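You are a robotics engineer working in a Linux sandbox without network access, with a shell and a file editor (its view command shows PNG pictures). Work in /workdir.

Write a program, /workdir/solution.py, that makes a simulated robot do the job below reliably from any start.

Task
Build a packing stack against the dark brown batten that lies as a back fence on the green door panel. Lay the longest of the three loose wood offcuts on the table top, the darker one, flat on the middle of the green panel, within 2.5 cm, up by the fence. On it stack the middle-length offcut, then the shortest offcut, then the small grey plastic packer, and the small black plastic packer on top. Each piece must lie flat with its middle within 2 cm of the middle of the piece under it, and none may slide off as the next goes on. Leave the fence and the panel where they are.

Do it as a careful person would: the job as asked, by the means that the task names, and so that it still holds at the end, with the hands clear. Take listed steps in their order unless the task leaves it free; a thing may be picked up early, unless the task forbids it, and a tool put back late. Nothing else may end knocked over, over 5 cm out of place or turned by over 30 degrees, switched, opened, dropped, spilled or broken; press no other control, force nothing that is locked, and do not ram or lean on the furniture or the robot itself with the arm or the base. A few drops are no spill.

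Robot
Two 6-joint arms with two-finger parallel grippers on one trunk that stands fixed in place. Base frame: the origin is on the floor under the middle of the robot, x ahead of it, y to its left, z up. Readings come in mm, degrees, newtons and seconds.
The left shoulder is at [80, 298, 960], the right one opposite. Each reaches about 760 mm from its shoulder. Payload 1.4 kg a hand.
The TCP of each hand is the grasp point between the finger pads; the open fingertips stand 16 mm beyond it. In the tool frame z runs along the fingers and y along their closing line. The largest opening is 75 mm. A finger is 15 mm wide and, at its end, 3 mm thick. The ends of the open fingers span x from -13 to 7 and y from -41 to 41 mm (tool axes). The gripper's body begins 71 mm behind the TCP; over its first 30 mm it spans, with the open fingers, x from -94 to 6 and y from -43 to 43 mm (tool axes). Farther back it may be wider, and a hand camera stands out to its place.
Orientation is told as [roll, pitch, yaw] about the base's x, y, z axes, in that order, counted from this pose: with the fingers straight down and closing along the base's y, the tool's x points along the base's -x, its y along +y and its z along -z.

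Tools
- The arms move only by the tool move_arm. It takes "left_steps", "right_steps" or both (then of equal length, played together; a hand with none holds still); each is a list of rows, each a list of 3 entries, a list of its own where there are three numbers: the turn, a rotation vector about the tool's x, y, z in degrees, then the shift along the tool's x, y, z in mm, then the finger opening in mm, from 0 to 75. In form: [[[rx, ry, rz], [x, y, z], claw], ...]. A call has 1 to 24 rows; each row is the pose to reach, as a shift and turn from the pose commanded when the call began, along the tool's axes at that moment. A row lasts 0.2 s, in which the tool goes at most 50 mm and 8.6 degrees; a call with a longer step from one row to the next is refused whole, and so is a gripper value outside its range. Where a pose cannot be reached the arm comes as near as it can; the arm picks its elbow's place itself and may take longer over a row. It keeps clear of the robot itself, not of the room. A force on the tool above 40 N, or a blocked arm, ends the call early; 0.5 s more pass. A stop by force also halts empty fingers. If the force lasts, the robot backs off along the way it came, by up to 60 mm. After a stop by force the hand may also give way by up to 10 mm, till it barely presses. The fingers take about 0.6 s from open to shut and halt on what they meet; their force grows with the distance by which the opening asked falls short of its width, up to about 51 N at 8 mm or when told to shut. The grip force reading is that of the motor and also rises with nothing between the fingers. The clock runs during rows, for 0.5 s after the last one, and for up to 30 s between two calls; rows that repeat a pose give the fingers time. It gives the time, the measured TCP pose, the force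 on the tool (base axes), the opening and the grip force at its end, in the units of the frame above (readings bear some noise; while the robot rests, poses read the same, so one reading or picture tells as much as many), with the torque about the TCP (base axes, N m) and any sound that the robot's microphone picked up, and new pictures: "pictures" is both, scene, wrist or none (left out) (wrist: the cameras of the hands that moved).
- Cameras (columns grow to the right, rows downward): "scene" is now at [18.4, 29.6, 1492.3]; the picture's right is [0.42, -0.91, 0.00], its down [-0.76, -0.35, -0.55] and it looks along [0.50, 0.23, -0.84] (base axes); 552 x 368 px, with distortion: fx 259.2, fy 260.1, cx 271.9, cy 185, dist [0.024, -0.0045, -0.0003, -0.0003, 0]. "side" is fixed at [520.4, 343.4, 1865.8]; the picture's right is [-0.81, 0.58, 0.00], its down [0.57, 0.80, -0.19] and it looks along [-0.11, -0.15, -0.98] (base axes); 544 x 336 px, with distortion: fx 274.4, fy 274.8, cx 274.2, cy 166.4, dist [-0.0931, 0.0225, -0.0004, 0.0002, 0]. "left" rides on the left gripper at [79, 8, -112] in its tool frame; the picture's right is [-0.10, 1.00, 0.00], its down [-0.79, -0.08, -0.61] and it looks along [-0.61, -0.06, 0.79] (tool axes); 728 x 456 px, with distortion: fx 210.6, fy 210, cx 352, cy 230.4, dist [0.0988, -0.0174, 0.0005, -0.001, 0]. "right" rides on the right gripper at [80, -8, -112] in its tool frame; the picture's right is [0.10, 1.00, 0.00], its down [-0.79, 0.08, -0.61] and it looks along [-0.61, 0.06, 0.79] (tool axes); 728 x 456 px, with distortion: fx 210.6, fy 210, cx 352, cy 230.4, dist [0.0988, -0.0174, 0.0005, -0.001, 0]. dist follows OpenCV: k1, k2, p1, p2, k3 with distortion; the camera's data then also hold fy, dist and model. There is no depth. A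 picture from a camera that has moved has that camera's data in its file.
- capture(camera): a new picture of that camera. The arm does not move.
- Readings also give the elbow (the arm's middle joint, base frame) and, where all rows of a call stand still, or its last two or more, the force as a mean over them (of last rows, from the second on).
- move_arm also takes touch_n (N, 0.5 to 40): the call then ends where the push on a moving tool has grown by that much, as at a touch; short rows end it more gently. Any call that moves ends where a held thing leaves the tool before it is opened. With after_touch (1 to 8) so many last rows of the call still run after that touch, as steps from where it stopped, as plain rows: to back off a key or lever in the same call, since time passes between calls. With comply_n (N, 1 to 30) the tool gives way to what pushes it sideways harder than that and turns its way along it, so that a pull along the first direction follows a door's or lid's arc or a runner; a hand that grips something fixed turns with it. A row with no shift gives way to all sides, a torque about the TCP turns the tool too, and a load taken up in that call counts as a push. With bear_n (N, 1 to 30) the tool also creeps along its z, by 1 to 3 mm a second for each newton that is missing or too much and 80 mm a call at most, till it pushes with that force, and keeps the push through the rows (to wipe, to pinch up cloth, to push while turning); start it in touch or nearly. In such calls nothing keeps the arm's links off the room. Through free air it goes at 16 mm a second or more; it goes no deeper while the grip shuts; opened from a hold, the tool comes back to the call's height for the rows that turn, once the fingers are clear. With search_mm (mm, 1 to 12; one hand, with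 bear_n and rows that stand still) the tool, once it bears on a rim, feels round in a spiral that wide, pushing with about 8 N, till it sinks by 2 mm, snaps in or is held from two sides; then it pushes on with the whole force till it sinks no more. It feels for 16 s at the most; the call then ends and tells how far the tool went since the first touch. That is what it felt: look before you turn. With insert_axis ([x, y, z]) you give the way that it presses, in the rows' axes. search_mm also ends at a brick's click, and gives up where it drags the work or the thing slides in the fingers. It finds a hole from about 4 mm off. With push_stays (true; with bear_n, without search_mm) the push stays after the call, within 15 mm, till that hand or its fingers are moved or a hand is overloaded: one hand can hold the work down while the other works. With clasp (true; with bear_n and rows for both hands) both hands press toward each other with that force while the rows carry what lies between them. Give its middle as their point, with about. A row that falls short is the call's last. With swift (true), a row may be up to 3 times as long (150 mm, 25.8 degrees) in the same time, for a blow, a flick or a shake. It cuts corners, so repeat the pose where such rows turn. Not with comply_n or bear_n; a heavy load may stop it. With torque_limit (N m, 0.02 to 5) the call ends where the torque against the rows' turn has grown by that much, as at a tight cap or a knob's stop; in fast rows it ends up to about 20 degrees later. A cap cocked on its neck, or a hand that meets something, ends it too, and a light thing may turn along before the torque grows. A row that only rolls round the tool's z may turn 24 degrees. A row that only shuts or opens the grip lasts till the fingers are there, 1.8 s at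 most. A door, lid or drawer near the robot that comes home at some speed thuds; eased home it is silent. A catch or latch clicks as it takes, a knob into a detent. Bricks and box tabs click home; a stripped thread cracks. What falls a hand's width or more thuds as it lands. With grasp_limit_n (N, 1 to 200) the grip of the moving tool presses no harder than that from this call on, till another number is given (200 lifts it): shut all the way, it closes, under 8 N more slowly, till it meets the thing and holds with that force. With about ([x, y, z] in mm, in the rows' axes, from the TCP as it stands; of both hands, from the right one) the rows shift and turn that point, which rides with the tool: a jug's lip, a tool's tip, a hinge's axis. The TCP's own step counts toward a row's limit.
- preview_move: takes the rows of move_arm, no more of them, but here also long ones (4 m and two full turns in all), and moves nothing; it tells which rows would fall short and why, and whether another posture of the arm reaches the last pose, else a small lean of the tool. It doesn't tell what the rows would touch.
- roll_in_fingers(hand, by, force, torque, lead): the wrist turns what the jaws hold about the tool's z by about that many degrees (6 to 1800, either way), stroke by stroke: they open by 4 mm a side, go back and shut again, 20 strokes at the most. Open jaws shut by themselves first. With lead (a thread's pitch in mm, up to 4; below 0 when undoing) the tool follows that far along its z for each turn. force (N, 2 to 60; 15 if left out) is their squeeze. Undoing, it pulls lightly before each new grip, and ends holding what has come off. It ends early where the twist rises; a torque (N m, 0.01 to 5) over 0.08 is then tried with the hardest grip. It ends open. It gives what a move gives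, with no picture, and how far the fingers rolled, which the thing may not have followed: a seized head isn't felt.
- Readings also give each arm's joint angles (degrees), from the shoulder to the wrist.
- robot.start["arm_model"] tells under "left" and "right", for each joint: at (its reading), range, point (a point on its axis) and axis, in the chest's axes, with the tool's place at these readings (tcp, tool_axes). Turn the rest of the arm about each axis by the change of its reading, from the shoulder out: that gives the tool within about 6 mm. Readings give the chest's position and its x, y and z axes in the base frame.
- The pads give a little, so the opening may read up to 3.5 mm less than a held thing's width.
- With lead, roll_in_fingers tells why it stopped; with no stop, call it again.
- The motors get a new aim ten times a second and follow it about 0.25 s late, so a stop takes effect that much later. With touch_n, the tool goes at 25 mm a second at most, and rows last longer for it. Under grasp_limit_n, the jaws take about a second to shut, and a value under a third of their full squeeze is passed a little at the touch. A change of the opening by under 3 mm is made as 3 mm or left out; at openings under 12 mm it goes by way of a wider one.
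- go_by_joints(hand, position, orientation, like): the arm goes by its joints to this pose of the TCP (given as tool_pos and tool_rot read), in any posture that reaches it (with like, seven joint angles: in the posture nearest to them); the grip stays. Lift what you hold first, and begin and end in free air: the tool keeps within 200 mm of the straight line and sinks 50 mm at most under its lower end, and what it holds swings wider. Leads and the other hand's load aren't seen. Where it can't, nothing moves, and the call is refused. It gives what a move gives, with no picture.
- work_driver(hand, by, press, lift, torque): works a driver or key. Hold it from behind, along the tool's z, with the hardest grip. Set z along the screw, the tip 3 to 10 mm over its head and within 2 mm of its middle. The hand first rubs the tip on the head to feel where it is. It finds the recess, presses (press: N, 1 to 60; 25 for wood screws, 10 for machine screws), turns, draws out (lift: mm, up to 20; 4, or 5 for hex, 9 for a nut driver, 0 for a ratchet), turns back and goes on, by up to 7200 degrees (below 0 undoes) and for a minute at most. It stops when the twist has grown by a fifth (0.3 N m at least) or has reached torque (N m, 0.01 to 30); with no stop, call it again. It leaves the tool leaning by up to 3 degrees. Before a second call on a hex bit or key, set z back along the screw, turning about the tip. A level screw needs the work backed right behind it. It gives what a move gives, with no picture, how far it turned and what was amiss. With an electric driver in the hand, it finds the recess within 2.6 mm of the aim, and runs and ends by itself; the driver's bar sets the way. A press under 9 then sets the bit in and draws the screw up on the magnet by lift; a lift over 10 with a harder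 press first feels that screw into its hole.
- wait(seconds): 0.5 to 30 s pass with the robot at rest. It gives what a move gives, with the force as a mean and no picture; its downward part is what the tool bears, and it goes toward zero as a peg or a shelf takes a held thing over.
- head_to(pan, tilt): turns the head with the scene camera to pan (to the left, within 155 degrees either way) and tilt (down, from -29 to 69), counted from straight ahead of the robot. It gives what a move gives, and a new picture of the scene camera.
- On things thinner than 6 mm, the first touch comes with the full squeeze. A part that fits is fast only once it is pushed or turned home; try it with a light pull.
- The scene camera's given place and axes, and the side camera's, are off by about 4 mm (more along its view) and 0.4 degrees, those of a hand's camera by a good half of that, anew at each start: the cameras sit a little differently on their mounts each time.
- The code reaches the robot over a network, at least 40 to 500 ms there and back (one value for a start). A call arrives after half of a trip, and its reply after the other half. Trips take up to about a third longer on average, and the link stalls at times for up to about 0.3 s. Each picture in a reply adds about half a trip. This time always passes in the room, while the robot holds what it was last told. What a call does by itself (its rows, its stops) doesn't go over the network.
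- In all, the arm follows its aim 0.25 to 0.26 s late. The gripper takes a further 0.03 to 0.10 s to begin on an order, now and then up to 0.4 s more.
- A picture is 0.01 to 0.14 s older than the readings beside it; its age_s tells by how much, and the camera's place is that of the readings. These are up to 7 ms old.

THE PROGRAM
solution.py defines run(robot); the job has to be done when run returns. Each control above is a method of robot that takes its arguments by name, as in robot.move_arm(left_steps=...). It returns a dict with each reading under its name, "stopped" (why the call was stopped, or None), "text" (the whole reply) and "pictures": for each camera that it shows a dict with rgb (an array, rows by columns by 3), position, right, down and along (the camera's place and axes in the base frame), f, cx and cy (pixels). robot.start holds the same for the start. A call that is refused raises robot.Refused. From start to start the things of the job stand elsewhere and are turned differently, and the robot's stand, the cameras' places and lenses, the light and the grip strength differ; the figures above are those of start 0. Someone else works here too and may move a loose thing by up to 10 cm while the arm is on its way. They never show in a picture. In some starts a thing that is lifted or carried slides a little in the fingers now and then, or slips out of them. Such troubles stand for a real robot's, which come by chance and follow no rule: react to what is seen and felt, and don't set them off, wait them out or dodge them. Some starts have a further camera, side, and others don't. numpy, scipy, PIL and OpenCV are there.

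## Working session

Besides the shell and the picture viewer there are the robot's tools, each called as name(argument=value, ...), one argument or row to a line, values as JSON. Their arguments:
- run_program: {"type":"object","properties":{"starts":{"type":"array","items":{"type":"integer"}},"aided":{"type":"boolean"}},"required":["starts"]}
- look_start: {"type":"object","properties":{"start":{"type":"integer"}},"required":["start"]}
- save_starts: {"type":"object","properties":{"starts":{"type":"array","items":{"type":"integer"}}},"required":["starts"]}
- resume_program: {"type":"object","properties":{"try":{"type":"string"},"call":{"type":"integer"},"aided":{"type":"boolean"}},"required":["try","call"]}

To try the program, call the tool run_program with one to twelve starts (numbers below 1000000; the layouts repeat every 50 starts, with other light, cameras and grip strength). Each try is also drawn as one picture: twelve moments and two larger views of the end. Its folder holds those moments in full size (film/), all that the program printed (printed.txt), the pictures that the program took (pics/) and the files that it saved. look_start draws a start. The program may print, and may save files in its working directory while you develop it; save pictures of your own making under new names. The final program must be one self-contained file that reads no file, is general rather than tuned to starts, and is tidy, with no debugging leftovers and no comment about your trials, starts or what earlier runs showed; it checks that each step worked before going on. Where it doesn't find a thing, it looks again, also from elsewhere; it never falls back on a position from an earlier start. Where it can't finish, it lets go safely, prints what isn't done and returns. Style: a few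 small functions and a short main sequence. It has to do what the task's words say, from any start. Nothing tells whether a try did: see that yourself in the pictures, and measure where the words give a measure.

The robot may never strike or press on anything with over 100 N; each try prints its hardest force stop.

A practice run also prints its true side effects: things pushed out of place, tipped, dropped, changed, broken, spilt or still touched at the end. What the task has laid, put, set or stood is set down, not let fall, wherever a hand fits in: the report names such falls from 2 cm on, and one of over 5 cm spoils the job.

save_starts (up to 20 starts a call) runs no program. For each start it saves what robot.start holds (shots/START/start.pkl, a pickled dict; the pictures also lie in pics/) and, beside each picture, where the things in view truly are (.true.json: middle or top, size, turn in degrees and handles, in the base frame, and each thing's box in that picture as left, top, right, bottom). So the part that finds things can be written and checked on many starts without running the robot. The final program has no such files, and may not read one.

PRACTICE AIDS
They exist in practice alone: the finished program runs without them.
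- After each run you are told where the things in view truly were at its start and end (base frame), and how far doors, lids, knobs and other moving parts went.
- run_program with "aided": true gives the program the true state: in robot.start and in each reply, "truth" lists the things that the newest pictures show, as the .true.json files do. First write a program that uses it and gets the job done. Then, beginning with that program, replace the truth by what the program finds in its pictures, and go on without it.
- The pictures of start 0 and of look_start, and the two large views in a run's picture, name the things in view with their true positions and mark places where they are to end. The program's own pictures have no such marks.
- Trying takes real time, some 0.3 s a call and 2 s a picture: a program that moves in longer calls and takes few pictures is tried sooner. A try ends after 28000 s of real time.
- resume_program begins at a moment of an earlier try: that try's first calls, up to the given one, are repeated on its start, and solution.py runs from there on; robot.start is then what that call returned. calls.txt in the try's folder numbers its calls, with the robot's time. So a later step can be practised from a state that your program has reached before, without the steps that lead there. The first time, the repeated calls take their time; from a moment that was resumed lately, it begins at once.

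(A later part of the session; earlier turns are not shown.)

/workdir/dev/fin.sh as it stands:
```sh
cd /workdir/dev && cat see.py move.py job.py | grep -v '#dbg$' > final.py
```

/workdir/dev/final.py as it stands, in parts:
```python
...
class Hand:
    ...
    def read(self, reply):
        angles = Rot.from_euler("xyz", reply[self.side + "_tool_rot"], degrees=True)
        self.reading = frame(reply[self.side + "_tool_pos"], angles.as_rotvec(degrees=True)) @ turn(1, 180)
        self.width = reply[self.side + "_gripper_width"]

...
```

run_program(
  starts=[132,133,134,150,151,152,153,154,155,156,157,169],
  aided=true,
)

```text
start 132: the program ran to its end; ended at 521 s after 220 calls; force stops 0; side effects: none; picture: runs/024_start132/film.png
truly, at the start (base frame, mm): oak offcut middle [371.0, 397.0, 809.0], turned -90.0 degrees; small door middle [475.0, -21.0, 808.0], turned -14.0 degrees; plywood offcut middle [466.0, 305.0, 809.0], turned -90.0 degrees; pine offcut middle [404.0, -261.0, 809.0], turned -90.0 degrees; packer middle [348.0, -233.0, 805.0], turned -90.0 degrees; packer middle [626.0, -232.0, 805.0], turned -90.0 degrees; first old screw head middle [393.0, 62.0, 851.0], turned to 0.0 degrees (shut 0.0, open 360.0); old batten middle [490.0, 38.0, 833.0], turned -14.0 degrees; sanding block middle [392.0, -460.0, 815.0], turned -160.0 degrees
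truly, at the end (base frame, mm): oak offcut middle [476.0, -16.0, 825.0], turned 166.0 degrees; small door middle [475.0, -21.0, 808.0], turned -14.0 degrees; plywood offcut middle [476.0, -16.0, 844.0], turned 166.0 degrees; pine offcut middle [477.0, -18.0, 863.0], turned 166.0 degrees; packer middle [476.0, -18.0, 878.0], turned 165.0 degrees; packer middle [477.0, -19.0, 888.0], turned 165.0 degrees
truly, parts that move: first old screw head turns from 0 (shut) to 360 (open) degrees: 0 at the start, 0 to 0 on the way, -0 at the end; second old screw head turns from 0 (shut) to 360 (open) degrees: 0 at the start, 0 to 0 on the way, -0 at the end
the long offcut is not seen where it should be
The stack is built.

start 133: the program ran to its end; ended at 436 s after 209 calls; force stops 0; side effects: none; picture: runs/024_start133/film.png
truly, at the start (base frame, mm): oak offcut middle [510.0, 401.0, 809.0], turned -90.0 degrees; small door middle [470.0, 134.0, 808.0], turned 177.0 degrees; plywood offcut middle [586.0, 370.0, 809.0], turned -90.0 degrees; pine offcut middle [438.0, -138.0, 809.0], turned -90.0 degrees; packer middle [538.0, -168.0, 805.0], turned -90.0 degrees; packer middle [606.0, -69.0, 805.0], turned -90.0 degrees; second old screw head middle [367.0, 77.0, 851.0], turned to 0.0 degrees (shut 0.0, open 360.0); old batten middle [467.0, 73.0, 833.0], turned 177.0 degrees; sanding block middle [400.0, -355.0, 815.0], turned -160.0 degrees; paint pot middle [730.0, 170.0, 833.0], turned -90.0 degrees
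truly, at the end (base frame, mm): oak offcut middle [469.0, 132.0, 825.0], turned 177.0 degrees; small door middle [470.0, 134.0, 808.0], turned 177.0 degrees; plywood offcut middle [469.0, 132.0, 844.0], turned -4.0 degrees; pine offcut middle [469.0, 133.0, 863.0], turned -4.0 degrees; packer middle [466.0, 131.0, 878.0], turned 176.0 degrees; packer middle [466.0, 131.0, 888.0], turned -5.0 degrees; sanding block middle [400.0, -355.0, 815.0], turned -160.0 degrees
truly, parts that move: second old screw head turns from 0 (shut) to 360 (open) degrees: 0 at the start, 0 to 0 on the way, 0 at the end; first old screw head turns from 0 (shut) to 360 (open) degrees: 0 at the start, 0 to 0 on the way, 0 at the end
The stack is built.

start 134: the program ran to its end; ended at 560 s after 218 calls; force stops 0; side effects: none; picture: runs/024_start134/film.png
truly, at the start (base frame, mm): oak offcut middle [396.0, 415.0, 809.0], turned -90.0 degrees; small door middle [400.0, 45.0, 808.0], turned -22.0 degrees; plywood offcut middle [563.0, 295.0, 809.0], turned -90.0 degrees; pine offcut middle [307.0, -177.0, 809.0], turned -90.0 degrees; packer middle [399.0, -267.0, 805.0], turned -90.0 degrees; packer middle [577.0, -317.0, 805.0], turned -90.0 degrees; first old screw head middle [331.0, 139.0, 851.0], turned to 0.0 degrees (shut 0.0, open 360.0); old batten middle [423.0, 101.0, 833.0], turned -22.0 degrees; sanding block middle [350.0, -449.0, 815.0], turned -160.0 degrees; pot of worktop oil middle [650.0, -50.0, 833.0], turned -90.0 degrees; paint pot middle [680.0, 170.0, 833.0], turned -90.0 degrees
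truly, at the end (base frame, mm): oak offcut middle [401.0, 48.0, 825.0], turned 158.0 degrees; small door middle [400.0, 45.0, 808.0], turned -22.0 degrees; plywood offcut middle [400.0, 49.0, 844.0], turned 157.0 degrees; pine offcut middle [399.0, 47.0, 863.0], turned -23.0 degrees; packer middle [399.0, 45.0, 878.0], turned 158.0 degrees; packer middle [397.0, 46.0, 888.0], turned -23.0 degrees; sanding block middle [350.0, -449.0, 815.0], turned -160.0 degrees
truly, parts that move: first old screw head turns from 0 (shut) to 360 (open) degrees: 0 at the start, 0 to 0 on the way, 0 at the end; second old screw head turns from 0 (shut) to 360 (open) degrees: 0 at the start, 0 to 0 on the way, 0 at the end
the short offcut is not seen where it should be
The stack is built.

start 150: the program ran to its end; ended at 551 s after 243 calls; force stops 0; side effects: none; picture: runs/024_start150/film.png
truly, at the start (base frame, mm): oak offcut middle [347.0, 446.0, 809.0], turned -90.0 degrees; small door middle [587.0, 223.0, 808.0], turned -90.0 degrees; plywood offcut middle [549.0, 542.0, 809.0], turned -90.0 degrees; pine offcut middle [479.0, -108.0, 809.0], turned -90.0 degrees; packer middle [542.0, -142.0, 805.0], turned -90.0 degrees; packer middle [652.0, -86.0, 805.0], turned -90.0 degrees; sanding block middle [450.0, -317.0, 815.0], turned -160.0 degrees
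truly, at the end (base frame, mm): oak offcut middle [587.0, 225.0, 825.0], turned -90.0 degrees; small door middle [587.0, 223.0, 808.0], turned -90.0 degrees; plywood offcut middle [584.0, 226.0, 844.0], turned 90.0 degrees; pine offcut middle [582.0, 228.0, 863.0], turned -89.0 degrees; packer middle [582.0, 228.0, 878.0], turned -88.0 degrees; packer middle [581.0, 227.0, 888.0], turned -87.0 degrees; sanding block middle [450.0, -317.0, 815.0], turned -160.0 degrees
truly, parts that move: second old screw head turns from 0 (shut) to 360 (open) degrees: -0 at the start, -0 to -0 on the way, -0 at the end; first old screw head turns from 0 (shut) to 360 (open) degrees: -0 at the start, -0 to -0 on the way, -0 at the end
The stack is built.

start 151: the program ran to its end; ended at 481 s after 227 calls; force stops 0; side effects: none; picture: runs/024_start151/film.png
truly, at the start (base frame, mm): oak offcut middle [290.0, 153.0, 809.0], turned -90.0 degrees; small door middle [440.0, -118.0, 808.0], turned -90.0 degrees; plywood offcut middle [486.0, 233.0, 809.0], turned -90.0 degrees; pine offcut middle [345.0, -357.0, 809.0], turned -90.0 degrees; packer middle [573.0, -410.0, 805.0], turned -90.0 degrees; packer middle [587.0, -245.0, 805.0], turned -90.0 degrees; second old screw head middle [501.0, -218.0, 851.0], turned to -0.0 degrees (shut 0.0, open 360.0); old batten middle [501.0, -118.0, 833.0], turned -90.0 degrees; sanding block middle [350.0, -578.0, 815.0], turned -160.0 degrees; pot of worktop oil middle [650.0, -50.0, 833.0], turned -90.0 degrees
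truly, at the end (base frame, mm): oak offcut middle [445.0, -118.0, 825.0], turned -90.0 degrees; small door middle [440.0, -118.0, 808.0], turned -90.0 degrees; plywood offcut middle [445.0, -115.0, 844.0], turned -90.0 degrees; pine offcut middle [447.0, -113.0, 863.0], turned -90.0 degrees; packer middle [446.0, -107.0, 878.0], turned 90.0 degrees; packer middle [447.0, -104.0, 888.0], turned 90.0 degrees
truly, parts that move: second old screw head turns from 0 (shut) to 360 (open) degrees: -0 at the start, -0 to -0 on the way, 0 at the end; first old screw head turns from 0 (shut) to 360 (open) degrees: -0 at the start, -0 to -0 on the way, 0 at the end
the middle offcut is not seen where it should be
The stack is built.

start 152: the program ran to its end; ended at 562 s after 259 calls; force stops 0; side effects: none; picture: runs/024_start152/film.png
truly, at the start (base frame, mm): oak offcut middle [465.0, 282.0, 809.0], turned -90.0 degrees; small door middle [375.0, -93.0, 808.0], turned 2.0 degrees; plywood offcut middle [531.0, 255.0, 809.0], turned -90.0 degrees; pine offcut middle [308.0, -324.0, 809.0], turned -90.0 degrees; packer middle [405.0, -380.0, 805.0], turned -90.0 degrees; packer middle [663.0, -319.0, 805.0], turned -90.0 degrees; first old screw head middle [273.0, -36.0, 851.0], turned to -0.0 degrees (shut 0.0, open 360.0); old batten middle [373.0, -32.0, 833.0], turned 2.0 degrees; second old screw head middle [473.0, -29.0, 851.0], turned to -0.0 degrees (shut 0.0, open 360.0); sanding block middle [350.0, -562.0, 815.0], turned -160.0 degrees; pot of worktop oil middle [650.0, -50.0, 833.0], turned -90.0 degrees
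truly, at the end (base frame, mm): oak offcut middle [374.0, -88.0, 825.0], turned -178.0 degrees; small door middle [375.0, -93.0, 808.0], turned 2.0 degrees; plywood offcut middle [372.0, -88.0, 844.0], turned 3.0 degrees; pine offcut middle [368.0, -90.0, 863.0], turned -178.0 degrees; packer middle [363.0, -91.0, 878.0], turned -178.0 degrees; packer middle [358.0, -90.0, 888.0], turned -177.0 degrees
truly, parts that move: first old screw head turns from 0 (shut) to 360 (open) degrees: -0 at the start, -0 to -0 on the way, -0 at the end; second old screw head turns from 0 (shut) to 360 (open) degrees: -0 at the start, -0 to -0 on the way, -0 at the end
the left arm: stopped in row 1 (left hand): the held thing left the tool; the commanded pose is now the measured one
The stack is built.

start 153: the program ran to its end; ended at 421 s after 207 calls; force stops 0; side effects: none; picture: runs/024_start153/film.png
truly, at the start (base frame, mm): oak offcut middle [395.0, 339.0, 809.0], turned -90.0 degrees; small door middle [464.0, 64.0, 808.0], turned 2.0 degrees; plywood offcut middle [463.0, 320.0, 809.0], turned -90.0 degrees; pine offcut middle [428.0, -319.0, 809.0], turned -90.0 degrees; packer middle [502.0, -188.0, 805.0], turned -90.0 degrees; packer middle [556.0, -296.0, 805.0], turned -90.0 degrees; first old screw head middle [362.0, 121.0, 851.0], turned to -0.0 degrees (shut 0.0, open 360.0); old batten middle [462.0, 125.0, 833.0], turned 2.0 degrees; sanding block middle [404.0, -460.0, 815.0], turned -160.0 degrees
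truly, at the end (base frame, mm): oak offcut middle [466.0, 67.0, 825.0], turned -179.0 degrees; small door middle [464.0, 64.0, 808.0], turned 2.0 degrees; plywood offcut middle [464.0, 67.0, 844.0], turned -178.0 degrees; pine offcut middle [466.0, 66.0, 863.0], turned -178.0 degrees; packer middle [468.0, 68.0, 878.0], turned -178.0 degrees; packer middle [468.0, 68.0, 888.0], turned -178.0 degrees
truly, parts that move: first old screw head turns from 0 (shut) to 360 (open) degrees: -0 at the start, -0 to -0 on the way, -0 at the end; second old screw head turns from 0 (shut) to 360 (open) degrees: -0 at the start, -0 to -0 on the way, -0 at the end
The stack is built.

start 154: the program ran to its end; ended at 463 s after 208 calls; force stops 0; side effects: none; picture: runs/024_start154/film.png
truly, at the start (base frame, mm): oak offcut middle [399.0, 320.0, 809.0], turned -90.0 degrees; small door middle [408.0, 15.0, 808.0], turned -74.0 degrees; plywood offcut middle [583.0, 350.0, 809.0], turned -90.0 degrees; pine offcut middle [333.0, -258.0, 809.0], turned -90.0 degrees; packer middle [446.0, -371.0, 805.0], turned -90.0 degrees; packer middle [702.0, -271.0, 805.0], turned -90.0 degrees; first old screw head middle [438.0, 128.0, 851.0], turned to -0.0 degrees (shut 0.0, open 360.0); second old screw head middle [495.0, -64.0, 851.0], turned to -0.0 degrees (shut 0.0, open 360.0); old batten middle [467.0, 32.0, 833.0], turned -74.0 degrees; sanding block middle [400.0, -477.0, 815.0], turned -160.0 degrees; pot of worktop oil middle [700.0, -50.0, 833.0], turned -90.0 degrees
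truly, at the end (base frame, mm): oak offcut middle [412.0, 15.0, 825.0], turned 106.0 degrees; small door middle [408.0, 15.0, 808.0], turned -74.0 degrees; plywood offcut middle [412.0, 15.0, 844.0], turned 107.0 degrees; pine offcut middle [409.0, 16.0, 863.0], turned -73.0 degrees; packer middle [407.0, 16.0, 878.0], turned -73.0 degrees; packer middle [404.0, 15.0, 888.0], turned -72.0 degrees
truly, parts that move: first old screw head turns from 0 (shut) to 360 (open) degrees: -0 at the start, -0 to -0 on the way, 0 at the end; second old screw head turns from 0 (shut) to 360 (open) degrees: -0 at the start, -0 to -0 on the way, 0 at the end
The stack is built.

start 155: the program ran to its end; ended at 442 s after 211 calls; force stops 0; side effects: none; picture: runs/024_start155/film.png
truly, at the start (base frame, mm): oak offcut middle [365.0, 178.0, 809.0], turned -90.0 degrees; small door middle [406.0, -99.0, 808.0], turned -161.0 degrees; plywood offcut middle [567.0, 214.0, 809.0], turned -90.0 degrees; pine offcut middle [436.0, -382.0, 809.0], turned -90.0 degrees; packer middle [543.0, -347.0, 805.0], turned -90.0 degrees; packer middle [646.0, -260.0, 805.0], turned -90.0 degrees; second old screw head middle [331.0, -189.0, 851.0], turned to 0.0 degrees (shut 0.0, open 360.0); old batten middle [426.0, -157.0, 833.0], turned -161.0 degrees; sanding block middle [400.0, -539.0, 815.0], turned -160.0 degrees
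truly, at the end (base frame, mm): oak offcut middle [407.0, -102.0, 825.0], turned 19.0 degrees; small door middle [406.0, -99.0, 808.0], turned -161.0 degrees; plywood offcut middle [406.0, -102.0, 844.0], turned 19.0 degrees; pine offcut middle [404.0, -104.0, 863.0], turned -161.0 degrees; packer middle [402.0, -107.0, 878.0], turned -161.0 degrees; packer middle [401.0, -110.0, 888.0], turned -162.0 degrees
truly, parts that move: second old screw head turns from 0 (shut) to 360 (open) degrees: 0 at the start, 0 to 0 on the way, 0 at the end; first old screw head turns from 0 (shut) to 360 (open) degrees: 0 at the start, 0 to 0 on the way, 0 at the end
The stack is built.

start 156: the program ran to its end; ended at 554 s after 260 calls; force stops 0; side effects: none; picture: runs/024_start156/film.png
truly, at the start (base frame, mm): oak offcut middle [481.0, 364.0, 809.0], turned -90.0 degrees; small door middle [548.0, 4.0, 808.0], turned 91.0 degrees; plywood offcut middle [592.0, 334.0, 809.0], turned -90.0 degrees; pine offcut middle [354.0, -143.0, 809.0], turned -90.0 degrees; packer middle [619.0, -211.0, 805.0], turned -90.0 degrees; packer middle [723.0, -294.0, 805.0], turned -90.0 degrees; old batten middle [487.0, 3.0, 833.0], turned 91.0 degrees; sanding block middle [450.0, -443.0, 815.0], turned -160.0 degrees
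truly, at the end (base frame, mm): oak offcut middle [544.0, 1.0, 825.0], turned 91.0 degrees; small door middle [548.0, 4.0, 808.0], turned 91.0 degrees; plywood offcut middle [545.0, 0.0, 844.0], turned 90.0 degrees; pine offcut middle [546.0, 1.0, 863.0], turned -91.0 degrees; packer middle [547.0, 1.0, 878.0], turned -90.0 degrees; packer middle [547.0, 3.0, 888.0], turned -90.0 degrees
truly, parts that move: second old screw head turns from 0 (shut) to 360 (open) degrees: -0 at the start, -0 to -0 on the way, 0 at the end; first old screw head turns from 0 (shut) to 360 (open) degrees: -0 at the start, -0 to -0 on the way, 0 at the end
the long offcut is not seen where it should be
The stack is built.

start 157: the program ran to its end; ended at 428 s after 195 calls; force stops 0; side effects: none; picture: runs/024_start157/film.png
truly, at the start (base frame, mm): oak offcut middle [375.0, 252.0, 809.0], turned -90.0 degrees; small door middle [439.0, -76.0, 808.0], turned 60.0 degrees; plywood offcut middle [561.0, 214.0, 809.0], turned -90.0 degrees; pine offcut middle [344.0, -406.0, 809.0], turned -90.0 degrees; packer middle [404.0, -346.0, 805.0], turned -90.0 degrees; packer middle [612.0, -472.0, 805.0], turned -90.0 degrees; first old screw head middle [336.0, -132.0, 851.0], turned to 0.0 degrees (shut 0.0, open 360.0); old batten middle [386.0, -46.0, 833.0], turned 60.0 degrees; sanding block middle [400.0, -542.0, 815.0], turned -160.0 degrees
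truly, at the end (base frame, mm): oak offcut middle [435.0, -73.0, 825.0], turned -120.0 degrees; small door middle [439.0, -76.0, 808.0], turned 60.0 degrees; plywood offcut middle [434.0, -75.0, 844.0], turned -120.0 degrees; pine offcut middle [434.0, -73.0, 863.0], turned 60.0 degrees; packer middle [431.0, -74.0, 878.0], turned -120.0 degrees; packer middle [430.0, -72.0, 888.0], turned 60.0 degrees
truly, parts that move: first old screw head turns from 0 (shut) to 360 (open) degrees: 0 at the start, 0 to 0 on the way, 0 at the end; second old screw head turns from 0 (shut) to 360 (open) degrees: 0 at the start, 0 to 0 on the way, 0 at the end; sandwich press plate turns from 0 (shut) to 100 (open) degrees: -0 at the start, -0 to -0 on the way, -0 at the end
The stack is built.

start 169: the program ran to its end; ended at 653 s after 305 calls; force stops 0; side effects: none; picture: runs/024_start169/film.png
truly, at the start (base frame, mm): oak offcut middle [554.0, 216.0, 809.0], turned -90.0 degrees; small door middle [643.0, -26.0, 808.0], turned 13.0 degrees; plywood offcut middle [700.0, 335.0, 809.0], turned -90.0 degrees; pine offcut middle [515.0, -300.0, 809.0], turned -90.0 degrees; packer middle [703.0, -367.0, 805.0], turned -90.0 degrees; packer middle [778.0, -312.0, 805.0], turned -90.0 degrees; back door lever middle [-11.0, 586.0, 1021.0], turned to -0.0 degrees (shut 0.0, open 40.0); old batten middle [629.0, 33.0, 833.0], turned 13.0 degrees; sanding block middle [600.0, -508.0, 815.0], turned -160.0 degrees
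truly, at the end (base frame, mm): oak offcut middle [645.0, -24.0, 825.0], turned 12.0 degrees; small door middle [643.0, -26.0, 808.0], turned 13.0 degrees; plywood offcut middle [645.0, -23.0, 844.0], turned -169.0 degrees; pine offcut middle [648.0, -23.0, 863.0], turned -169.0 degrees; packer middle [650.0, -24.0, 878.0], turned 11.0 degrees; packer middle [649.0, -27.0, 888.0], turned 12.0 degrees
truly, parts that move: back door lever turns from 0 (shut) to 40 (open) degrees: -0 at the start, -0 to -0 on the way, -0 at the end; first old screw head turns from 0 (shut) to 360 (open) degrees: 0 at the start, 0 to 0 on the way, 0 at the end; second old screw head turns from 0 (shut) to 360 (open) degrees: 0 at the start, 0 to 0 on the way, 0 at the end
The stack is built.
```

```bash
cd /workdir/dev; sh fin.sh; cp final.py /workdir/solution.py; cd /workdir; wc -l solution.py; grep -nE "dbg|note\(|truth|open\(|pickle|_tb" solution.py; awk 'length($0)>120' solution.py | wc -l
python - <<'E'
import ast,builtins,collections
src=open('/workdir/solution.py').read(); t=ast.parse(src)
loads=collections.Counter(n.id for n in ast.walk(t) if isinstance(n,ast.Name) and isinstance(n.ctx,ast.Load))
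attrs=collections.Counter(n.attr for n in ast.walk(t) if isinstance(n,ast.Attribute) and isinstance(n.ctx,ast.Load))
defined=set(dir(builtins))
for n in ast.walk(t):
    if isinstance(n,(ast.Import,ast.ImportFrom)):
        for a in n.names:
            k=a.asname or a.name; defined.add(k)
            if not loads[k]: print('unused import',k)
    if isinstance(n,(ast.FunctionDef,ast.ClassDef)):
        defined.add(n.name)
        if not loads[n.name] and not attrs[n.name] and not n.name.startswith('__'): print('unused def',n.name)
    if isinstance(n,ast.Name) and isinstance(n.ctx,ast.Store):
        defined.add(n.id)
        if not loads[n.id] and n.id!='_': print('unused name',n.id)
    if isinstance(n,ast.Attribute) and isinstance(n.ctx,ast.Store) and not attrs[n.attr]: print('unused attr',n.attr)
    if isinstance(n,ast.arg): defined.add(n.arg)
    if isinstance(n,ast.ExceptHandler) and n.name: defined.add(n.name)
    if isinstance(n,ast.FunctionDef):
        st={m.id for m in ast.walk(n) if isinstance(m,ast.Name) and isinstance(m.ctx,ast.Store)}|{a.arg for a in n.args.args}
        ld={m.id for m in ast.walk(n) if isinstance(m,ast.Name) and isinstance(m.ctx,ast.Load)}
        if st-ld-{'_','self'}: print('unused in',n.name,st-ld-{'_','self'})
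print('undefined',set(loads)-defined)
E
md5sum solution.py; grep -l "Traceback" runs/024*/notes.txt
```

```text
1229 solution.py
0
unused def run
undefined set()
2fdf7add8c8fb2b8bc1d49b22236c7b5  solution.py
```

run_program(
  starts=[35,36,37,38,39,40,41,42,43,44,45,46],
  aided=false,
)

```text
start 35: the program ran to its end; ended at 506 s after 235 calls; force stops 0; side effects: none; picture: runs/025_start35/film.png
truly, at the start (base frame, mm): oak offcut middle [361.0, 248.0, 809.0], turned -90.0 degrees; small door middle [454.0, -75.0, 808.0], turned 111.0 degrees; plywood offcut middle [579.0, 236.0, 809.0], turned -90.0 degrees; pine offcut middle [481.0, -334.0, 809.0], turned -90.0 degrees; packer middle [586.0, -358.0, 805.0], turned -90.0 degrees; packer middle [648.0, -464.0, 805.0], turned -90.0 degrees; second old screw head middle [362.0, -3.0, 851.0], turned to -0.0 degrees (shut 0.0, open 360.0); first old screw head middle [432.0, -190.0, 851.0], turned to -0.0 degrees (shut 0.0, open 360.0); old batten middle [397.0, -97.0, 833.0], turned 111.0 degrees; sanding block middle [450.0, -546.0, 815.0], turned -160.0 degrees
truly, at the end (base frame, mm): oak offcut middle [451.0, -79.0, 825.0], turned 111.0 degrees; small door middle [454.0, -75.0, 808.0], turned 111.0 degrees; plywood offcut middle [448.0, -74.0, 844.0], turned -69.0 degrees; pine offcut middle [446.0, -74.0, 863.0], turned -69.0 degrees; packer middle [443.0, -73.0, 878.0], turned -69.0 degrees; packer middle [441.0, -75.0, 888.0], turned -69.0 degrees
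truly, parts that move: second old screw head turns from 0 (shut) to 360 (open) degrees: -0 at the start, -0 to -0 on the way, 0 at the end; first old screw head turns from 0 (shut) to 360 (open) degrees: -0 at the start, -0 to -0 on the way, 0 at the end
the long offcut is not seen where it should be
The stack is built.

start 36: the program ran to its end; ended at 553 s after 247 calls; force stops 0; side effects: none; picture: runs/025_start36/film.png
truly, at the start (base frame, mm): oak offcut middle [345.0, 158.0, 809.0], turned -90.0 degrees; small door middle [470.0, -132.0, 808.0], turned 56.0 degrees; plywood offcut middle [401.0, 164.0, 809.0], turned -90.0 degrees; pine offcut middle [306.0, -424.0, 809.0], turned -90.0 degrees; packer middle [528.0, -412.0, 805.0], turned -90.0 degrees; packer middle [696.0, -309.0, 805.0], turned -90.0 degrees; first old screw head middle [363.0, -181.0, 851.0], turned to 0.0 degrees (shut 0.0, open 360.0); old batten middle [419.0, -98.0, 833.0], turned 56.0 degrees; second old screw head middle [476.0, -15.0, 851.0], turned to 0.0 degrees (shut 0.0, open 360.0); sanding block middle [400.0, -592.0, 815.0], turned -160.0 degrees
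truly, at the end (base frame, mm): oak offcut middle [469.0, -130.0, 825.0], turned -124.0 degrees; small door middle [470.0, -132.0, 808.0], turned 56.0 degrees; plywood offcut middle [471.0, -130.0, 844.0], turned -124.0 degrees; pine offcut middle [471.0, -131.0, 863.0], turned 56.0 degrees; packer middle [473.0, -131.0, 878.0], turned -124.0 degrees; packer middle [473.0, -130.0, 888.0], turned -123.0 degrees
truly, parts that move: first old screw head turns from 0 (shut) to 360 (open) degrees: 0 at the start, 0 to 0 on the way, 0 at the end; second old screw head turns from 0 (shut) to 360 (open) degrees: 0 at the start, 0 to 0 on the way, 0 at the end
the right arm: stopped in row 5 (right hand): the held thing left the tool; the commanded pose is now the measured one
The stack is built.

start 37: the program ran to its end; ended at 771 s after 319 calls; force stops 0; side effects: none; picture: runs/025_start37/film.png
truly, at the start (base frame, mm): oak offcut middle [445.0, 479.0, 809.0], turned -90.0 degrees; small door middle [500.0, 114.0, 808.0], turned -102.0 degrees; plywood offcut middle [659.0, 380.0, 809.0], turned -90.0 degrees; pine offcut middle [348.0, 5.0, 809.0], turned -90.0 degrees; packer middle [527.0, -190.0, 805.0], turned -90.0 degrees; packer middle [576.0, -230.0, 805.0], turned -90.0 degrees; old batten middle [560.0, 101.0, 833.0], turned -102.0 degrees; sanding block middle [400.0, -324.0, 815.0], turned -160.0 degrees
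truly, at the end (base frame, mm): oak offcut middle [503.0, 112.0, 825.0], turned 78.0 degrees; small door middle [500.0, 114.0, 808.0], turned -102.0 degrees; plywood offcut middle [501.0, 114.0, 844.0], turned -102.0 degrees; pine offcut middle [503.0, 115.0, 863.0], turned -102.0 degrees; packer middle [505.0, 113.0, 878.0], turned -102.0 degrees; packer middle [505.0, 113.0, 888.0], turned -102.0 degrees; sanding block middle [400.0, -324.0, 815.0], turned -160.0 degrees
truly, parts that move: first old screw head turns from 0 (shut) to 360 (open) degrees: -0 at the start, -0 to -0 on the way, -0 at the end; second old screw head turns from 0 (shut) to 360 (open) degrees: -0 at the start, -0 to -0 on the way, -0 at the end
the middle offcut is not seen where it should be
the fingers missed the middle offcut
the fingers missed the middle offcut
the fingers missed the middle offcut
The stack is built.

start 38: the program ran to its end; ended at 547 s after 241 calls; force stops 0; side effects: none; picture: runs/025_start38/film.png
truly, at the start (base frame, mm): oak offcut middle [384.0, 337.0, 809.0], turned -90.0 degrees; small door middle [397.0, 84.0, 808.0], turned 165.0 degrees; plywood offcut middle [587.0, 352.0, 809.0], turned -90.0 degrees; pine offcut middle [254.0, -212.0, 809.0], turned -90.0 degrees; packer middle [461.0, -258.0, 805.0], turned -90.0 degrees; packer middle [620.0, -255.0, 805.0], turned -90.0 degrees; second old screw head middle [285.0, 51.0, 851.0], turned to -0.0 degrees (shut 0.0, open 360.0); old batten middle [381.0, 25.0, 833.0], turned 165.0 degrees; sanding block middle [350.0, -384.0, 815.0], turned -160.0 degrees; pot of worktop oil middle [650.0, 0.0, 833.0], turned -90.0 degrees; paint pot middle [680.0, 220.0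, 833.0], turned -90.0 degrees
truly, at the end (base frame, mm): oak offcut middle [396.0, 78.0, 825.0], turned 164.0 degrees; small door middle [397.0, 84.0, 808.0], turned 165.0 degrees; plywood offcut middle [392.0, 79.0, 844.0], turned -16.0 degrees; pine offcut middle [391.0, 80.0, 863.0], turned -16.0 degrees; packer middle [393.0, 79.0, 878.0], turned 164.0 degrees; packer middle [393.0, 75.0, 888.0], turned 162.0 degrees; sanding block middle [350.0, -384.0, 815.0], turned -160.0 degrees
truly, parts that move: second old screw head turns from 0 (shut) to 360 (open) degrees: -0 at the start, -0 to -0 on the way, 0 at the end; first old screw head turns from 0 (shut) to 360 (open) degrees: -0 at the start, -0 to -0 on the way, 0 at the end
the middle offcut is not seen where it should be
The stack is built.

start 39: the program ran to its end; ended at 505 s after 227 calls; force stops 0; side effects: none; picture: runs/025_start39/film.png
truly, at the start (base frame, mm): oak offcut middle [371.0, 234.0, 809.0], turned -90.0 degrees; small door middle [437.0, -57.0, 808.0], turned 170.0 degrees; plywood offcut middle [448.0, 157.0, 809.0], turned -90.0 degrees; pine offcut middle [366.0, -414.0, 809.0], turned -90.0 degrees; packer middle [459.0, -322.0, 805.0], turned -90.0 degrees; packer middle [674.0, -268.0, 805.0], turned -90.0 degrees; second old screw head middle [328.0, -100.0, 851.0], turned to 0.0 degrees (shut 0.0, open 360.0); old batten middle [426.0, -117.0, 833.0], turned 170.0 degrees; sanding block middle [400.0, -572.0, 815.0], turned -160.0 degrees
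truly, at the end (base frame, mm): oak offcut middle [436.0, -59.0, 825.0], turned -10.0 degrees; small door middle [437.0, -57.0, 808.0], turned 170.0 degrees; plywood offcut middle [430.0, -58.0, 844.0], turned -10.0 degrees; pine offcut middle [428.0, -57.0, 863.0], turned -11.0 degrees; packer middle [426.0, -57.0, 878.0], turned -11.0 degrees; packer middle [426.0, -59.0, 888.0], turned -10.0 degrees
truly, parts that move: second old screw head turns from 0 (shut) to 360 (open) degrees: 0 at the start, 0 to 0 on the way, -0 at the end; first old screw head turns from 0 (shut) to 360 (open) degrees: 0 at the start, 0 to 0 on the way, -0 at the end
the grey packer is not seen where it should be
The stack is built.

start 40: the program ran to its end; ended at 557 s after 263 calls; force stops 0; side effects: none; picture: runs/025_start40/film.png
truly, at the start (base frame, mm): oak offcut middle [443.0, 359.0, 809.0], turned -90.0 degrees; small door middle [510.0, 19.0, 808.0], turned -160.0 degrees; plywood offcut middle [581.0, 355.0, 809.0], turned -90.0 degrees; pine offcut middle [412.0, -214.0, 809.0], turned -90.0 degrees; packer middle [598.0, -228.0, 805.0], turned -90.0 degrees; packer middle [654.0, -363.0, 805.0], turned -90.0 degrees; second old screw head middle [436.0, -72.0, 851.0], turned to -0.0 degrees (shut 0.0, open 360.0); old batten middle [530.0, -39.0, 833.0], turned -160.0 degrees; sanding block middle [418.0, -460.0, 815.0], turned -160.0 degrees
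truly, at the end (base frame, mm): oak offcut middle [512.0, 16.0, 825.0], turned -160.0 degrees; small door middle [510.0, 19.0, 808.0], turned -160.0 degrees; plywood offcut middle [510.0, 15.0, 844.0], turned -160.0 degrees; pine offcut middle [510.0, 14.0, 863.0], turned -161.0 degrees; packer middle [508.0, 15.0, 878.0], turned -161.0 degrees; packer middle [509.0, 15.0, 888.0], turned 19.0 degrees
truly, parts that move: second old screw head turns from 0 (shut) to 360 (open) degrees: -0 at the start, -0 to -0 on the way, -0 at the end; first old screw head turns from 0 (shut) to 360 (open) degrees: -0 at the start, -0 to -0 on the way, -0 at the end
the right arm: stopped in row 3 (right hand): the held thing left the tool; the commanded pose is now the measured one
The stack is built.

start 41: the program ran to its end; ended at 588 s after 244 calls; force stops 0; side effects: none; picture: runs/025_start41/film.png
truly, at the start (base frame, mm): oak offcut middle [341.0, 398.0, 809.0], turned -90.0 degrees; small door middle [467.0, 160.0, 808.0], turned -3.0 degrees; plywood offcut middle [555.0, 363.0, 809.0], turned -90.0 degrees; pine offcut middle [349.0, -195.0, 809.0], turned -90.0 degrees; packer middle [425.0, -86.0, 805.0], turned -90.0 degrees; packer middle [682.0, -167.0, 805.0], turned -90.0 degrees; first old screw head middle [370.0, 225.0, 851.0], turned to 0.0 degrees (shut 0.0, open 360.0); old batten middle [470.0, 221.0, 833.0], turned -3.0 degrees; sanding block middle [400.0, -344.0, 815.0], turned -160.0 degrees
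truly, at the end (base frame, mm): oak offcut middle [466.0, 164.0, 825.0], turned 176.0 degrees; small door middle [467.0, 160.0, 808.0], turned -3.0 degrees; plywood offcut middle [466.0, 163.0, 844.0], turned 176.0 degrees; pine offcut middle [466.0, 164.0, 863.0], turned -4.0 degrees; packer middle [466.0, 165.0, 878.0], turned -4.0 degrees; packer middle [465.0, 166.0, 888.0], turned -4.0 degrees; sanding block middle [400.0, -344.0, 815.0], turned -160.0 degrees; old batten middle [470.0, 221.0, 833.0], turned -3.0 degrees
truly, parts that move: first old screw head turns from 0 (shut) to 360 (open) degrees: 0 at the start, 0 to 0 on the way, -0 at the end; second old screw head turns from 0 (shut) to 360 (open) degrees: 0 at the start, 0 to 0 on the way, -0 at the end
the fingers missed the middle offcut
The stack is built.

start 42: the program ran to its end; ended at 466 s after 229 calls; force stops 0; side effects: none; picture: runs/025_start42/film.png
truly, at the start (base frame, mm): oak offcut middle [455.0, 226.0, 809.0], turned -90.0 degrees; small door middle [470.0, -178.0, 808.0], turned -7.0 degrees; plywood offcut middle [572.0, 140.0, 809.0], turned -90.0 degrees; pine offcut middle [432.0, -422.0, 809.0], turned -90.0 degrees; packer middle [494.0, -354.0, 805.0], turned -90.0 degrees; packer middle [719.0, -396.0, 805.0], turned -90.0 degrees; first old screw head middle [378.0, -105.0, 851.0], turned to 0.0 degrees (shut 0.0, open 360.0); old batten middle [477.0, -118.0, 833.0], turned -7.0 degrees; sanding block middle [400.0, -585.0, 815.0], turned -160.0 degrees
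truly, at the end (base frame, mm): oak offcut middle [476.0, -177.0, 825.0], turned 173.0 degrees; small door middle [470.0, -178.0, 808.0], turned -7.0 degrees; plywood offcut middle [470.0, -177.0, 844.0], turned -7.0 degrees; pine offcut middle [461.0, -175.0, 863.0], turned -7.0 degrees; packer middle [461.0, -175.0, 878.0], turned 173.0 degrees; packer middle [462.0, -174.0, 888.0], turned 173.0 degrees
truly, parts that move: first old screw head turns from 0 (shut) to 360 (open) degrees: 0 at the start, 0 to 0 on the way, 0 at the end; second old screw head turns from 0 (shut) to 360 (open) degrees: 0 at the start, 0 to 0 on the way, 0 at the end
The stack is built.

start 43: the program ran to its end; ended at 380 s after 192 calls; force stops 0; side effects: none; picture: runs/025_start43/film.png
truly, at the start (base frame, mm): oak offcut middle [307.0, 311.0, 809.0], turned -90.0 degrees; small door middle [486.0, 77.0, 808.0], turned 88.0 degrees; plywood offcut middle [535.0, 365.0, 809.0], turned -90.0 degrees; pine offcut middle [408.0, -203.0, 809.0], turned -90.0 degrees; packer middle [603.0, -170.0, 805.0], turned -90.0 degrees; packer middle [589.0, -264.0, 805.0], turned -90.0 degrees; second old screw head middle [428.0, 178.0, 851.0], turned to 0.0 degrees (shut 0.0, open 360.0); old batten middle [425.0, 78.0, 833.0], turned 88.0 degrees; sanding block middle [400.0, -354.0, 815.0], turned -160.0 degrees; pot of worktop oil middle [700.0, -50.0, 833.0], turned -90.0 degrees
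truly, at the end (base frame, mm): oak offcut middle [481.0, 79.0, 825.0], turned 89.0 degrees; small door middle [486.0, 77.0, 808.0], turned 88.0 degrees; plywood offcut middle [481.0, 78.0, 844.0], turned 88.0 degrees; pine offcut middle [476.0, 78.0, 863.0], turned -92.0 degrees; packer middle [475.0, 79.0, 878.0], turned -92.0 degrees; packer middle [475.0, 81.0, 888.0], turned -92.0 degrees; second old screw head middle [428.0, 178.0, 851.0], turned to 0.0 degrees (shut 0.0, open 360.0); sanding block middle [400.0, -354.0, 815.0], turned -160.0 degrees
truly, parts that move: second old screw head turns from 0 (shut) to 360 (open) degrees: 0 at the start, 0 to 0 on the way, 0 at the end; first old screw head turns from 0 (shut) to 360 (open) degrees: 0 at the start, 0 to 0 on the way, 0 at the end
The stack is built.

start 44: the program ran to its end; ended at 2811 s after 1405 calls; force stops 0; side effects: none; picture: runs/025_start44/film.png
truly, at the start (base frame, mm): oak offcut middle [421.0, 287.0, 809.0], turned -90.0 degrees; small door middle [622.0, 33.0, 808.0], turned -89.0 degrees; plywood offcut middle [522.0, 295.0, 809.0], turned -90.0 degrees; pine offcut middle [395.0, -149.0, 809.0], turned -90.0 degrees; packer middle [579.0, -310.0, 805.0], turned -90.0 degrees; packer middle [572.0, -190.0, 805.0], turned -90.0 degrees; sanding block middle [500.0, -445.0, 815.0], turned -160.0 degrees; old batten middle [683.0, 34.0, 833.0], turned -89.0 degrees
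truly, at the end (base frame, mm): oak offcut middle [623.0, 32.0, 825.0], turned -89.0 degrees; small door middle [622.0, 33.0, 808.0], turned -89.0 degrees; plywood offcut middle [626.0, 33.0, 844.0], turned -88.0 degrees; pine offcut middle [632.0, 35.0, 863.0], turned -88.0 degrees; packer middle [406.0, 320.0, 805.0], turned -80.0 degrees; packer middle [409.0, -309.0, 805.0], turned -92.0 degrees
truly, parts that move: second old screw head turns from 0 (shut) to 360 (open) degrees: 0 at the start, 0 to 0 on the way, -0 at the end; first old screw head turns from 0 (shut) to 360 (open) degrees: -0 at the start, -0 to -0 on the way, -0 at the end
the grey packer is not seen where it should be
Not done: the grey packer and what goes on it.

start 45: the program ran to its end; ended at 627 s after 302 calls; force stops 0; side effects: none; picture: runs/025_start45/film.png
truly, at the start (base frame, mm): oak offcut middle [478.0, 397.0, 809.0], turned -90.0 degrees; small door middle [500.0, 98.0, 808.0], turned 32.0 degrees; plywood offcut middle [638.0, 385.0, 809.0], turned -90.0 degrees; pine offcut middle [457.0, -217.0, 809.0], turned -90.0 degrees; packer middle [576.0, -218.0, 805.0], turned -90.0 degrees; packer middle [752.0, -187.0, 805.0], turned -90.0 degrees; first old screw head middle [383.0, 97.0, 851.0], turned to 0.0 degrees (shut 0.0, open 360.0); old batten middle [468.0, 150.0, 833.0], turned 32.0 degrees; sanding block middle [450.0, -386.0, 815.0], turned -160.0 degrees
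truly, at the end (base frame, mm): oak offcut middle [496.0, 102.0, 825.0], turned -148.0 degrees; small door middle [500.0, 98.0, 808.0], turned 32.0 degrees; plywood offcut middle [495.0, 102.0, 844.0], turned 32.0 degrees; pine offcut middle [495.0, 102.0, 863.0], turned -149.0 degrees; packer middle [495.0, 104.0, 878.0], turned -149.0 degrees; packer middle [491.0, 101.0, 888.0], turned -149.0 degrees; sanding block middle [450.0, -386.0, 815.0], turned -160.0 degrees
truly, parts that move: first old screw head turns from 0 (shut) to 360 (open) degrees: 0 at the start, 0 to 0 on the way, 0 at the end; second old screw head turns from 0 (shut) to 360 (open) degrees: 0 at the start, 0 to 0 on the way, 0 at the end
the middle offcut is not seen where it should be
the left arm: stopped in row 5 (left hand): the held thing left the tool; the commanded pose is now the measured one
The stack is built.

start 46: the program ran to its end; ended at 451 s after 206 calls; force stops 0; side effects: none; picture: runs/025_start46/film.png
truly, at the start (base frame, mm): oak offcut middle [310.0, 315.0, 809.0], turned -90.0 degrees; small door middle [386.0, 11.0, 808.0], turned 95.0 degrees; plywood offcut middle [446.0, 325.0, 809.0], turned -90.0 degrees; pine offcut middle [325.0, -276.0, 809.0], turned -90.0 degrees; packer middle [484.0, -253.0, 805.0], turned -90.0 degrees; packer middle [616.0, -161.0, 805.0], turned -90.0 degrees; first old screw head middle [335.0, -95.0, 851.0], turned to 0.0 degrees (shut 0.0, open 360.0); second old screw head middle [316.0, 105.0, 851.0], turned to 0.0 degrees (shut 0.0, open 360.0); old batten middle [325.0, 5.0, 833.0], turned 95.0 degrees; sanding block middle [400.0, -429.0, 815.0], turned -160.0 degrees; pot of worktop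 oil middle [700.0, 0.0, 833.0], turned -90.0 degrees
truly, at the end (base frame, mm): oak offcut middle [382.0, 10.0, 825.0], turned 96.0 degrees; small door middle [386.0, 11.0, 808.0], turned 95.0 degrees; plywood offcut middle [382.0, 12.0, 844.0], turned 96.0 degrees; pine offcut middle [380.0, 12.0, 863.0], turned -84.0 degrees; packer middle [380.0, 15.0, 878.0], turned -84.0 degrees; packer middle [376.0, 14.0, 888.0], turned 95.0 degrees; sanding block middle [400.0, -429.0, 815.0], turned -160.0 degrees
truly, parts that move: first old screw head turns from 0 (shut) to 360 (open) degrees: 0 at the start, 0 to 0 on the way, 0 at the end; second old screw head turns from 0 (shut) to 360 (open) degrees: 0 at the start, 0 to 0 on the way, 0 at the end
The stack is built.
```

View /workdir/runs/025_start44/film.png

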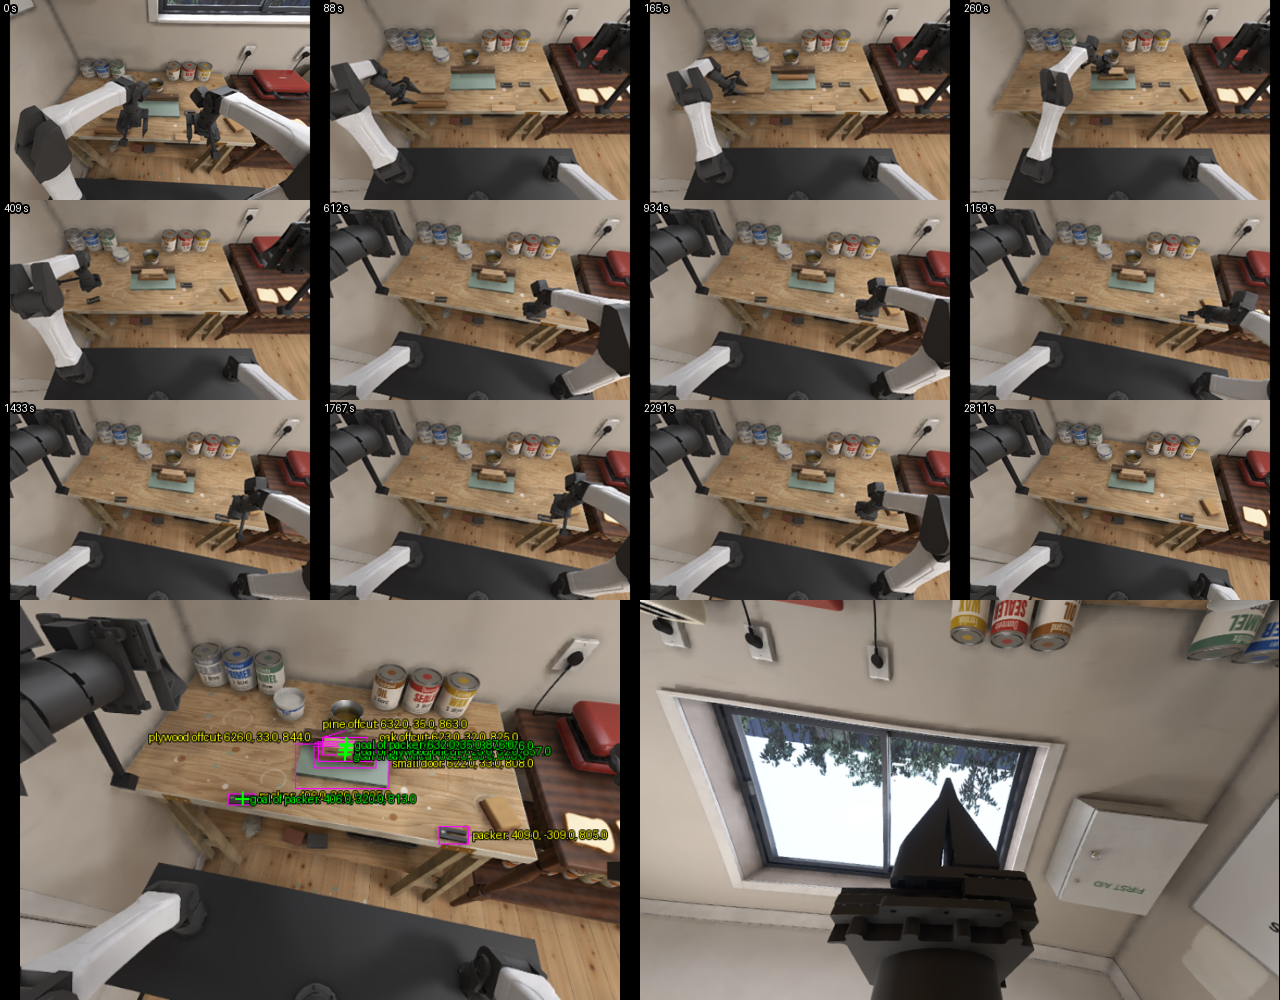

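```bash
cd /workdir/runs/025_start44; ls | head; ls pics | wc -l; sed -n 1,6p calls.txt | cut -c1-250; cd ../025_start37; grep -n "" calls.txt | sed -n 60,66p | cut -c1-250; cd /workdir/dev; cat t_load.py | head -30; cat t_slide.py | head -30
```

```text
calls.txt
film
film.png
pics
printed.txt
solution.py
568
1 2.2 s move_arm
2 6.3 s move_arm
3 8.7 s move_arm
4 12.4 s move_arm
5 13.9 s head_to
6 17.8 s move_arm
60:60 157.0 s move_arm
61:61 157.1 s capture
62:62 160.8 s move_arm
63:63 160.9 s capture
64:64 167.3 s move_arm
65:65 171.9 s move_arm
66:66 175.2 s move_arm
import glob,pickle,sys,sol,snap
from sol import *
KEY={'long':'oak','middle':'ply','short':'pin','grey':'pac','black':'pac'}
rows=[]
for d in sorted(sum([glob.glob(f'/workdir/runs/{a}_*') for a in ('014','015','016','017','018','021')],[])):
    S=pickle.load(open(d+'/snap.pkl','rb')); N={}
    for l in open(d+'/notes.txt'):
        if '] load' in l: N[int(l[1:].split()[0])]=list(map(float,l.split()[3:]))
    first=None
    for s in S:
        if not s['held']: first=None
        if s['held'] and s['call'] in N:
            name,grip=s['held']; T=s['pose']@inv(grip)
            ts=[t for t in s['truth'] if t['name'][:3]==KEY[name.split()[0]]]
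            if not ts: continue
            t=min(ts,key=lambda t:np.linalg.norm(T[:3,3]-t['centre']))
            if first is None: first=grip
            rows.append(dict(run=d[14:],s={k:v for k,v in s.items() if k!='truth'},t=t,n=N[s['call']],first=first))
pickle.dump(rows,open('/workdir/v/loads.pkl','wb'))
def err(T,t):
    tilt=np.degrees(np.arccos(abs(T[2,2]).clip(0,1))); tt=min(t['tilt'],180-t['tilt'])
    return T[2,3]-t['centre'][2],tilt-tt
acc=0
for r in rows:
    s,n=r['s'],r['n']; T=s['pose']@inv(s['held'][1]); F=T@frame([0,0,n[0]],[0,n[1],0]); a=n[3]>max(n[2]+.25,.7)
    e0,e1=err(T,r['t']),err(F,r['t'])
    if a or abs(e0[1])>6 or abs(e0[0])>8:
        if 'packer' not in s['held'][0] or 1: print(r['run'][:3]+r['run'][9:],s['call'],s['held'][0][:2],'ACC' if a else '   ','%.0f %.0f -> %.0f %.0f'%(*e0,*e1),n[2:],end=' | ' if acc%2==0 else '\n'); acc+=1
print(len(rows)); print(rows[0]['t'])
import glob,pickle,sys,re,sol
from sol import *
KEY={'long':'oak','middle':'ply','short':'pin','grey':'pac','black':'pac'}
num=lambda s:[float(x) for x in re.findall(r'-?\d+\.?\d*',s)]
out=[]
for d in sorted(sum([glob.glob(f'/workdir/runs/{a}_*') for a in sys.argv[1:]],[])):
    N=open(d+'/notes.txt').read().split('\n')
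    if not any('pressed' in l for l in N): continue
    S=pickle.load(open(d+'/snap.pkl','rb'))
    for i,l in enumerate(N):
        if '] pressed' not in l: continue
        v=num(l); c=v[0]; way=np.array(v[5:7]); name=' '.join(next(x for x in N[i::-1] if '] moves' in x).split()[3:5])
        b=[s for s in S if s['call']<=c][-1]; A=[s for s in S if s['call']>c]
        if name not in b['pieces'] or not A: continue
        P=b['pieces'][name]; key=KEY[name.split()[0]]
        t0=min((t for s in S[::-1] if s['call']<=c for t in s['truth'] if t['name'][:3]==key),key=lambda t:np.linalg.norm(P[:3,3]-t['centre']))
        old={tuple(np.round(t['centre'])) for s in S if s['call']<=c for t in s['truth'] if t is not t0 and np.linalg.norm(np.subtract(t['centre'],t0['centre']))>4}
        t1=next((t for s in A for t in s['truth'] if t['name'][:3]==key and t['centre'][2]<815 and tuple(np.round(t['centre'])) not in old),None)
        moved=np.subtract(t1['centre'],t0['centre'])[:2]@way/np.linalg.norm(way) if t1 else np.nan
        tip=apply(inv(P)@b['pose'],[0,0,15]); tilt=np.degrees(np.arccos(-b['pose'][2,2]))
        pl=num(N[i+1]) if 'pulled' in N[i+1] else [0]*6
        out.append((key,round(tilt),'%s %s r%d tilt %d %s way %d moved %.0f out %.0f lead %.0f sank %.0f turn %.0f'%(d[14:].replace('_start',':'),key,np.linalg.norm(P[:2,3]-SHOULDER[b['side']][:2]),round(tilt),'hook' if np.hypot(*tip[:2])>16 else 'top ',np.linalg.norm(way),moved,np.hypot(*v[2:4]),v[10],pl[4],pl[5])))
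for o in sorted(out): print(o[2])
```

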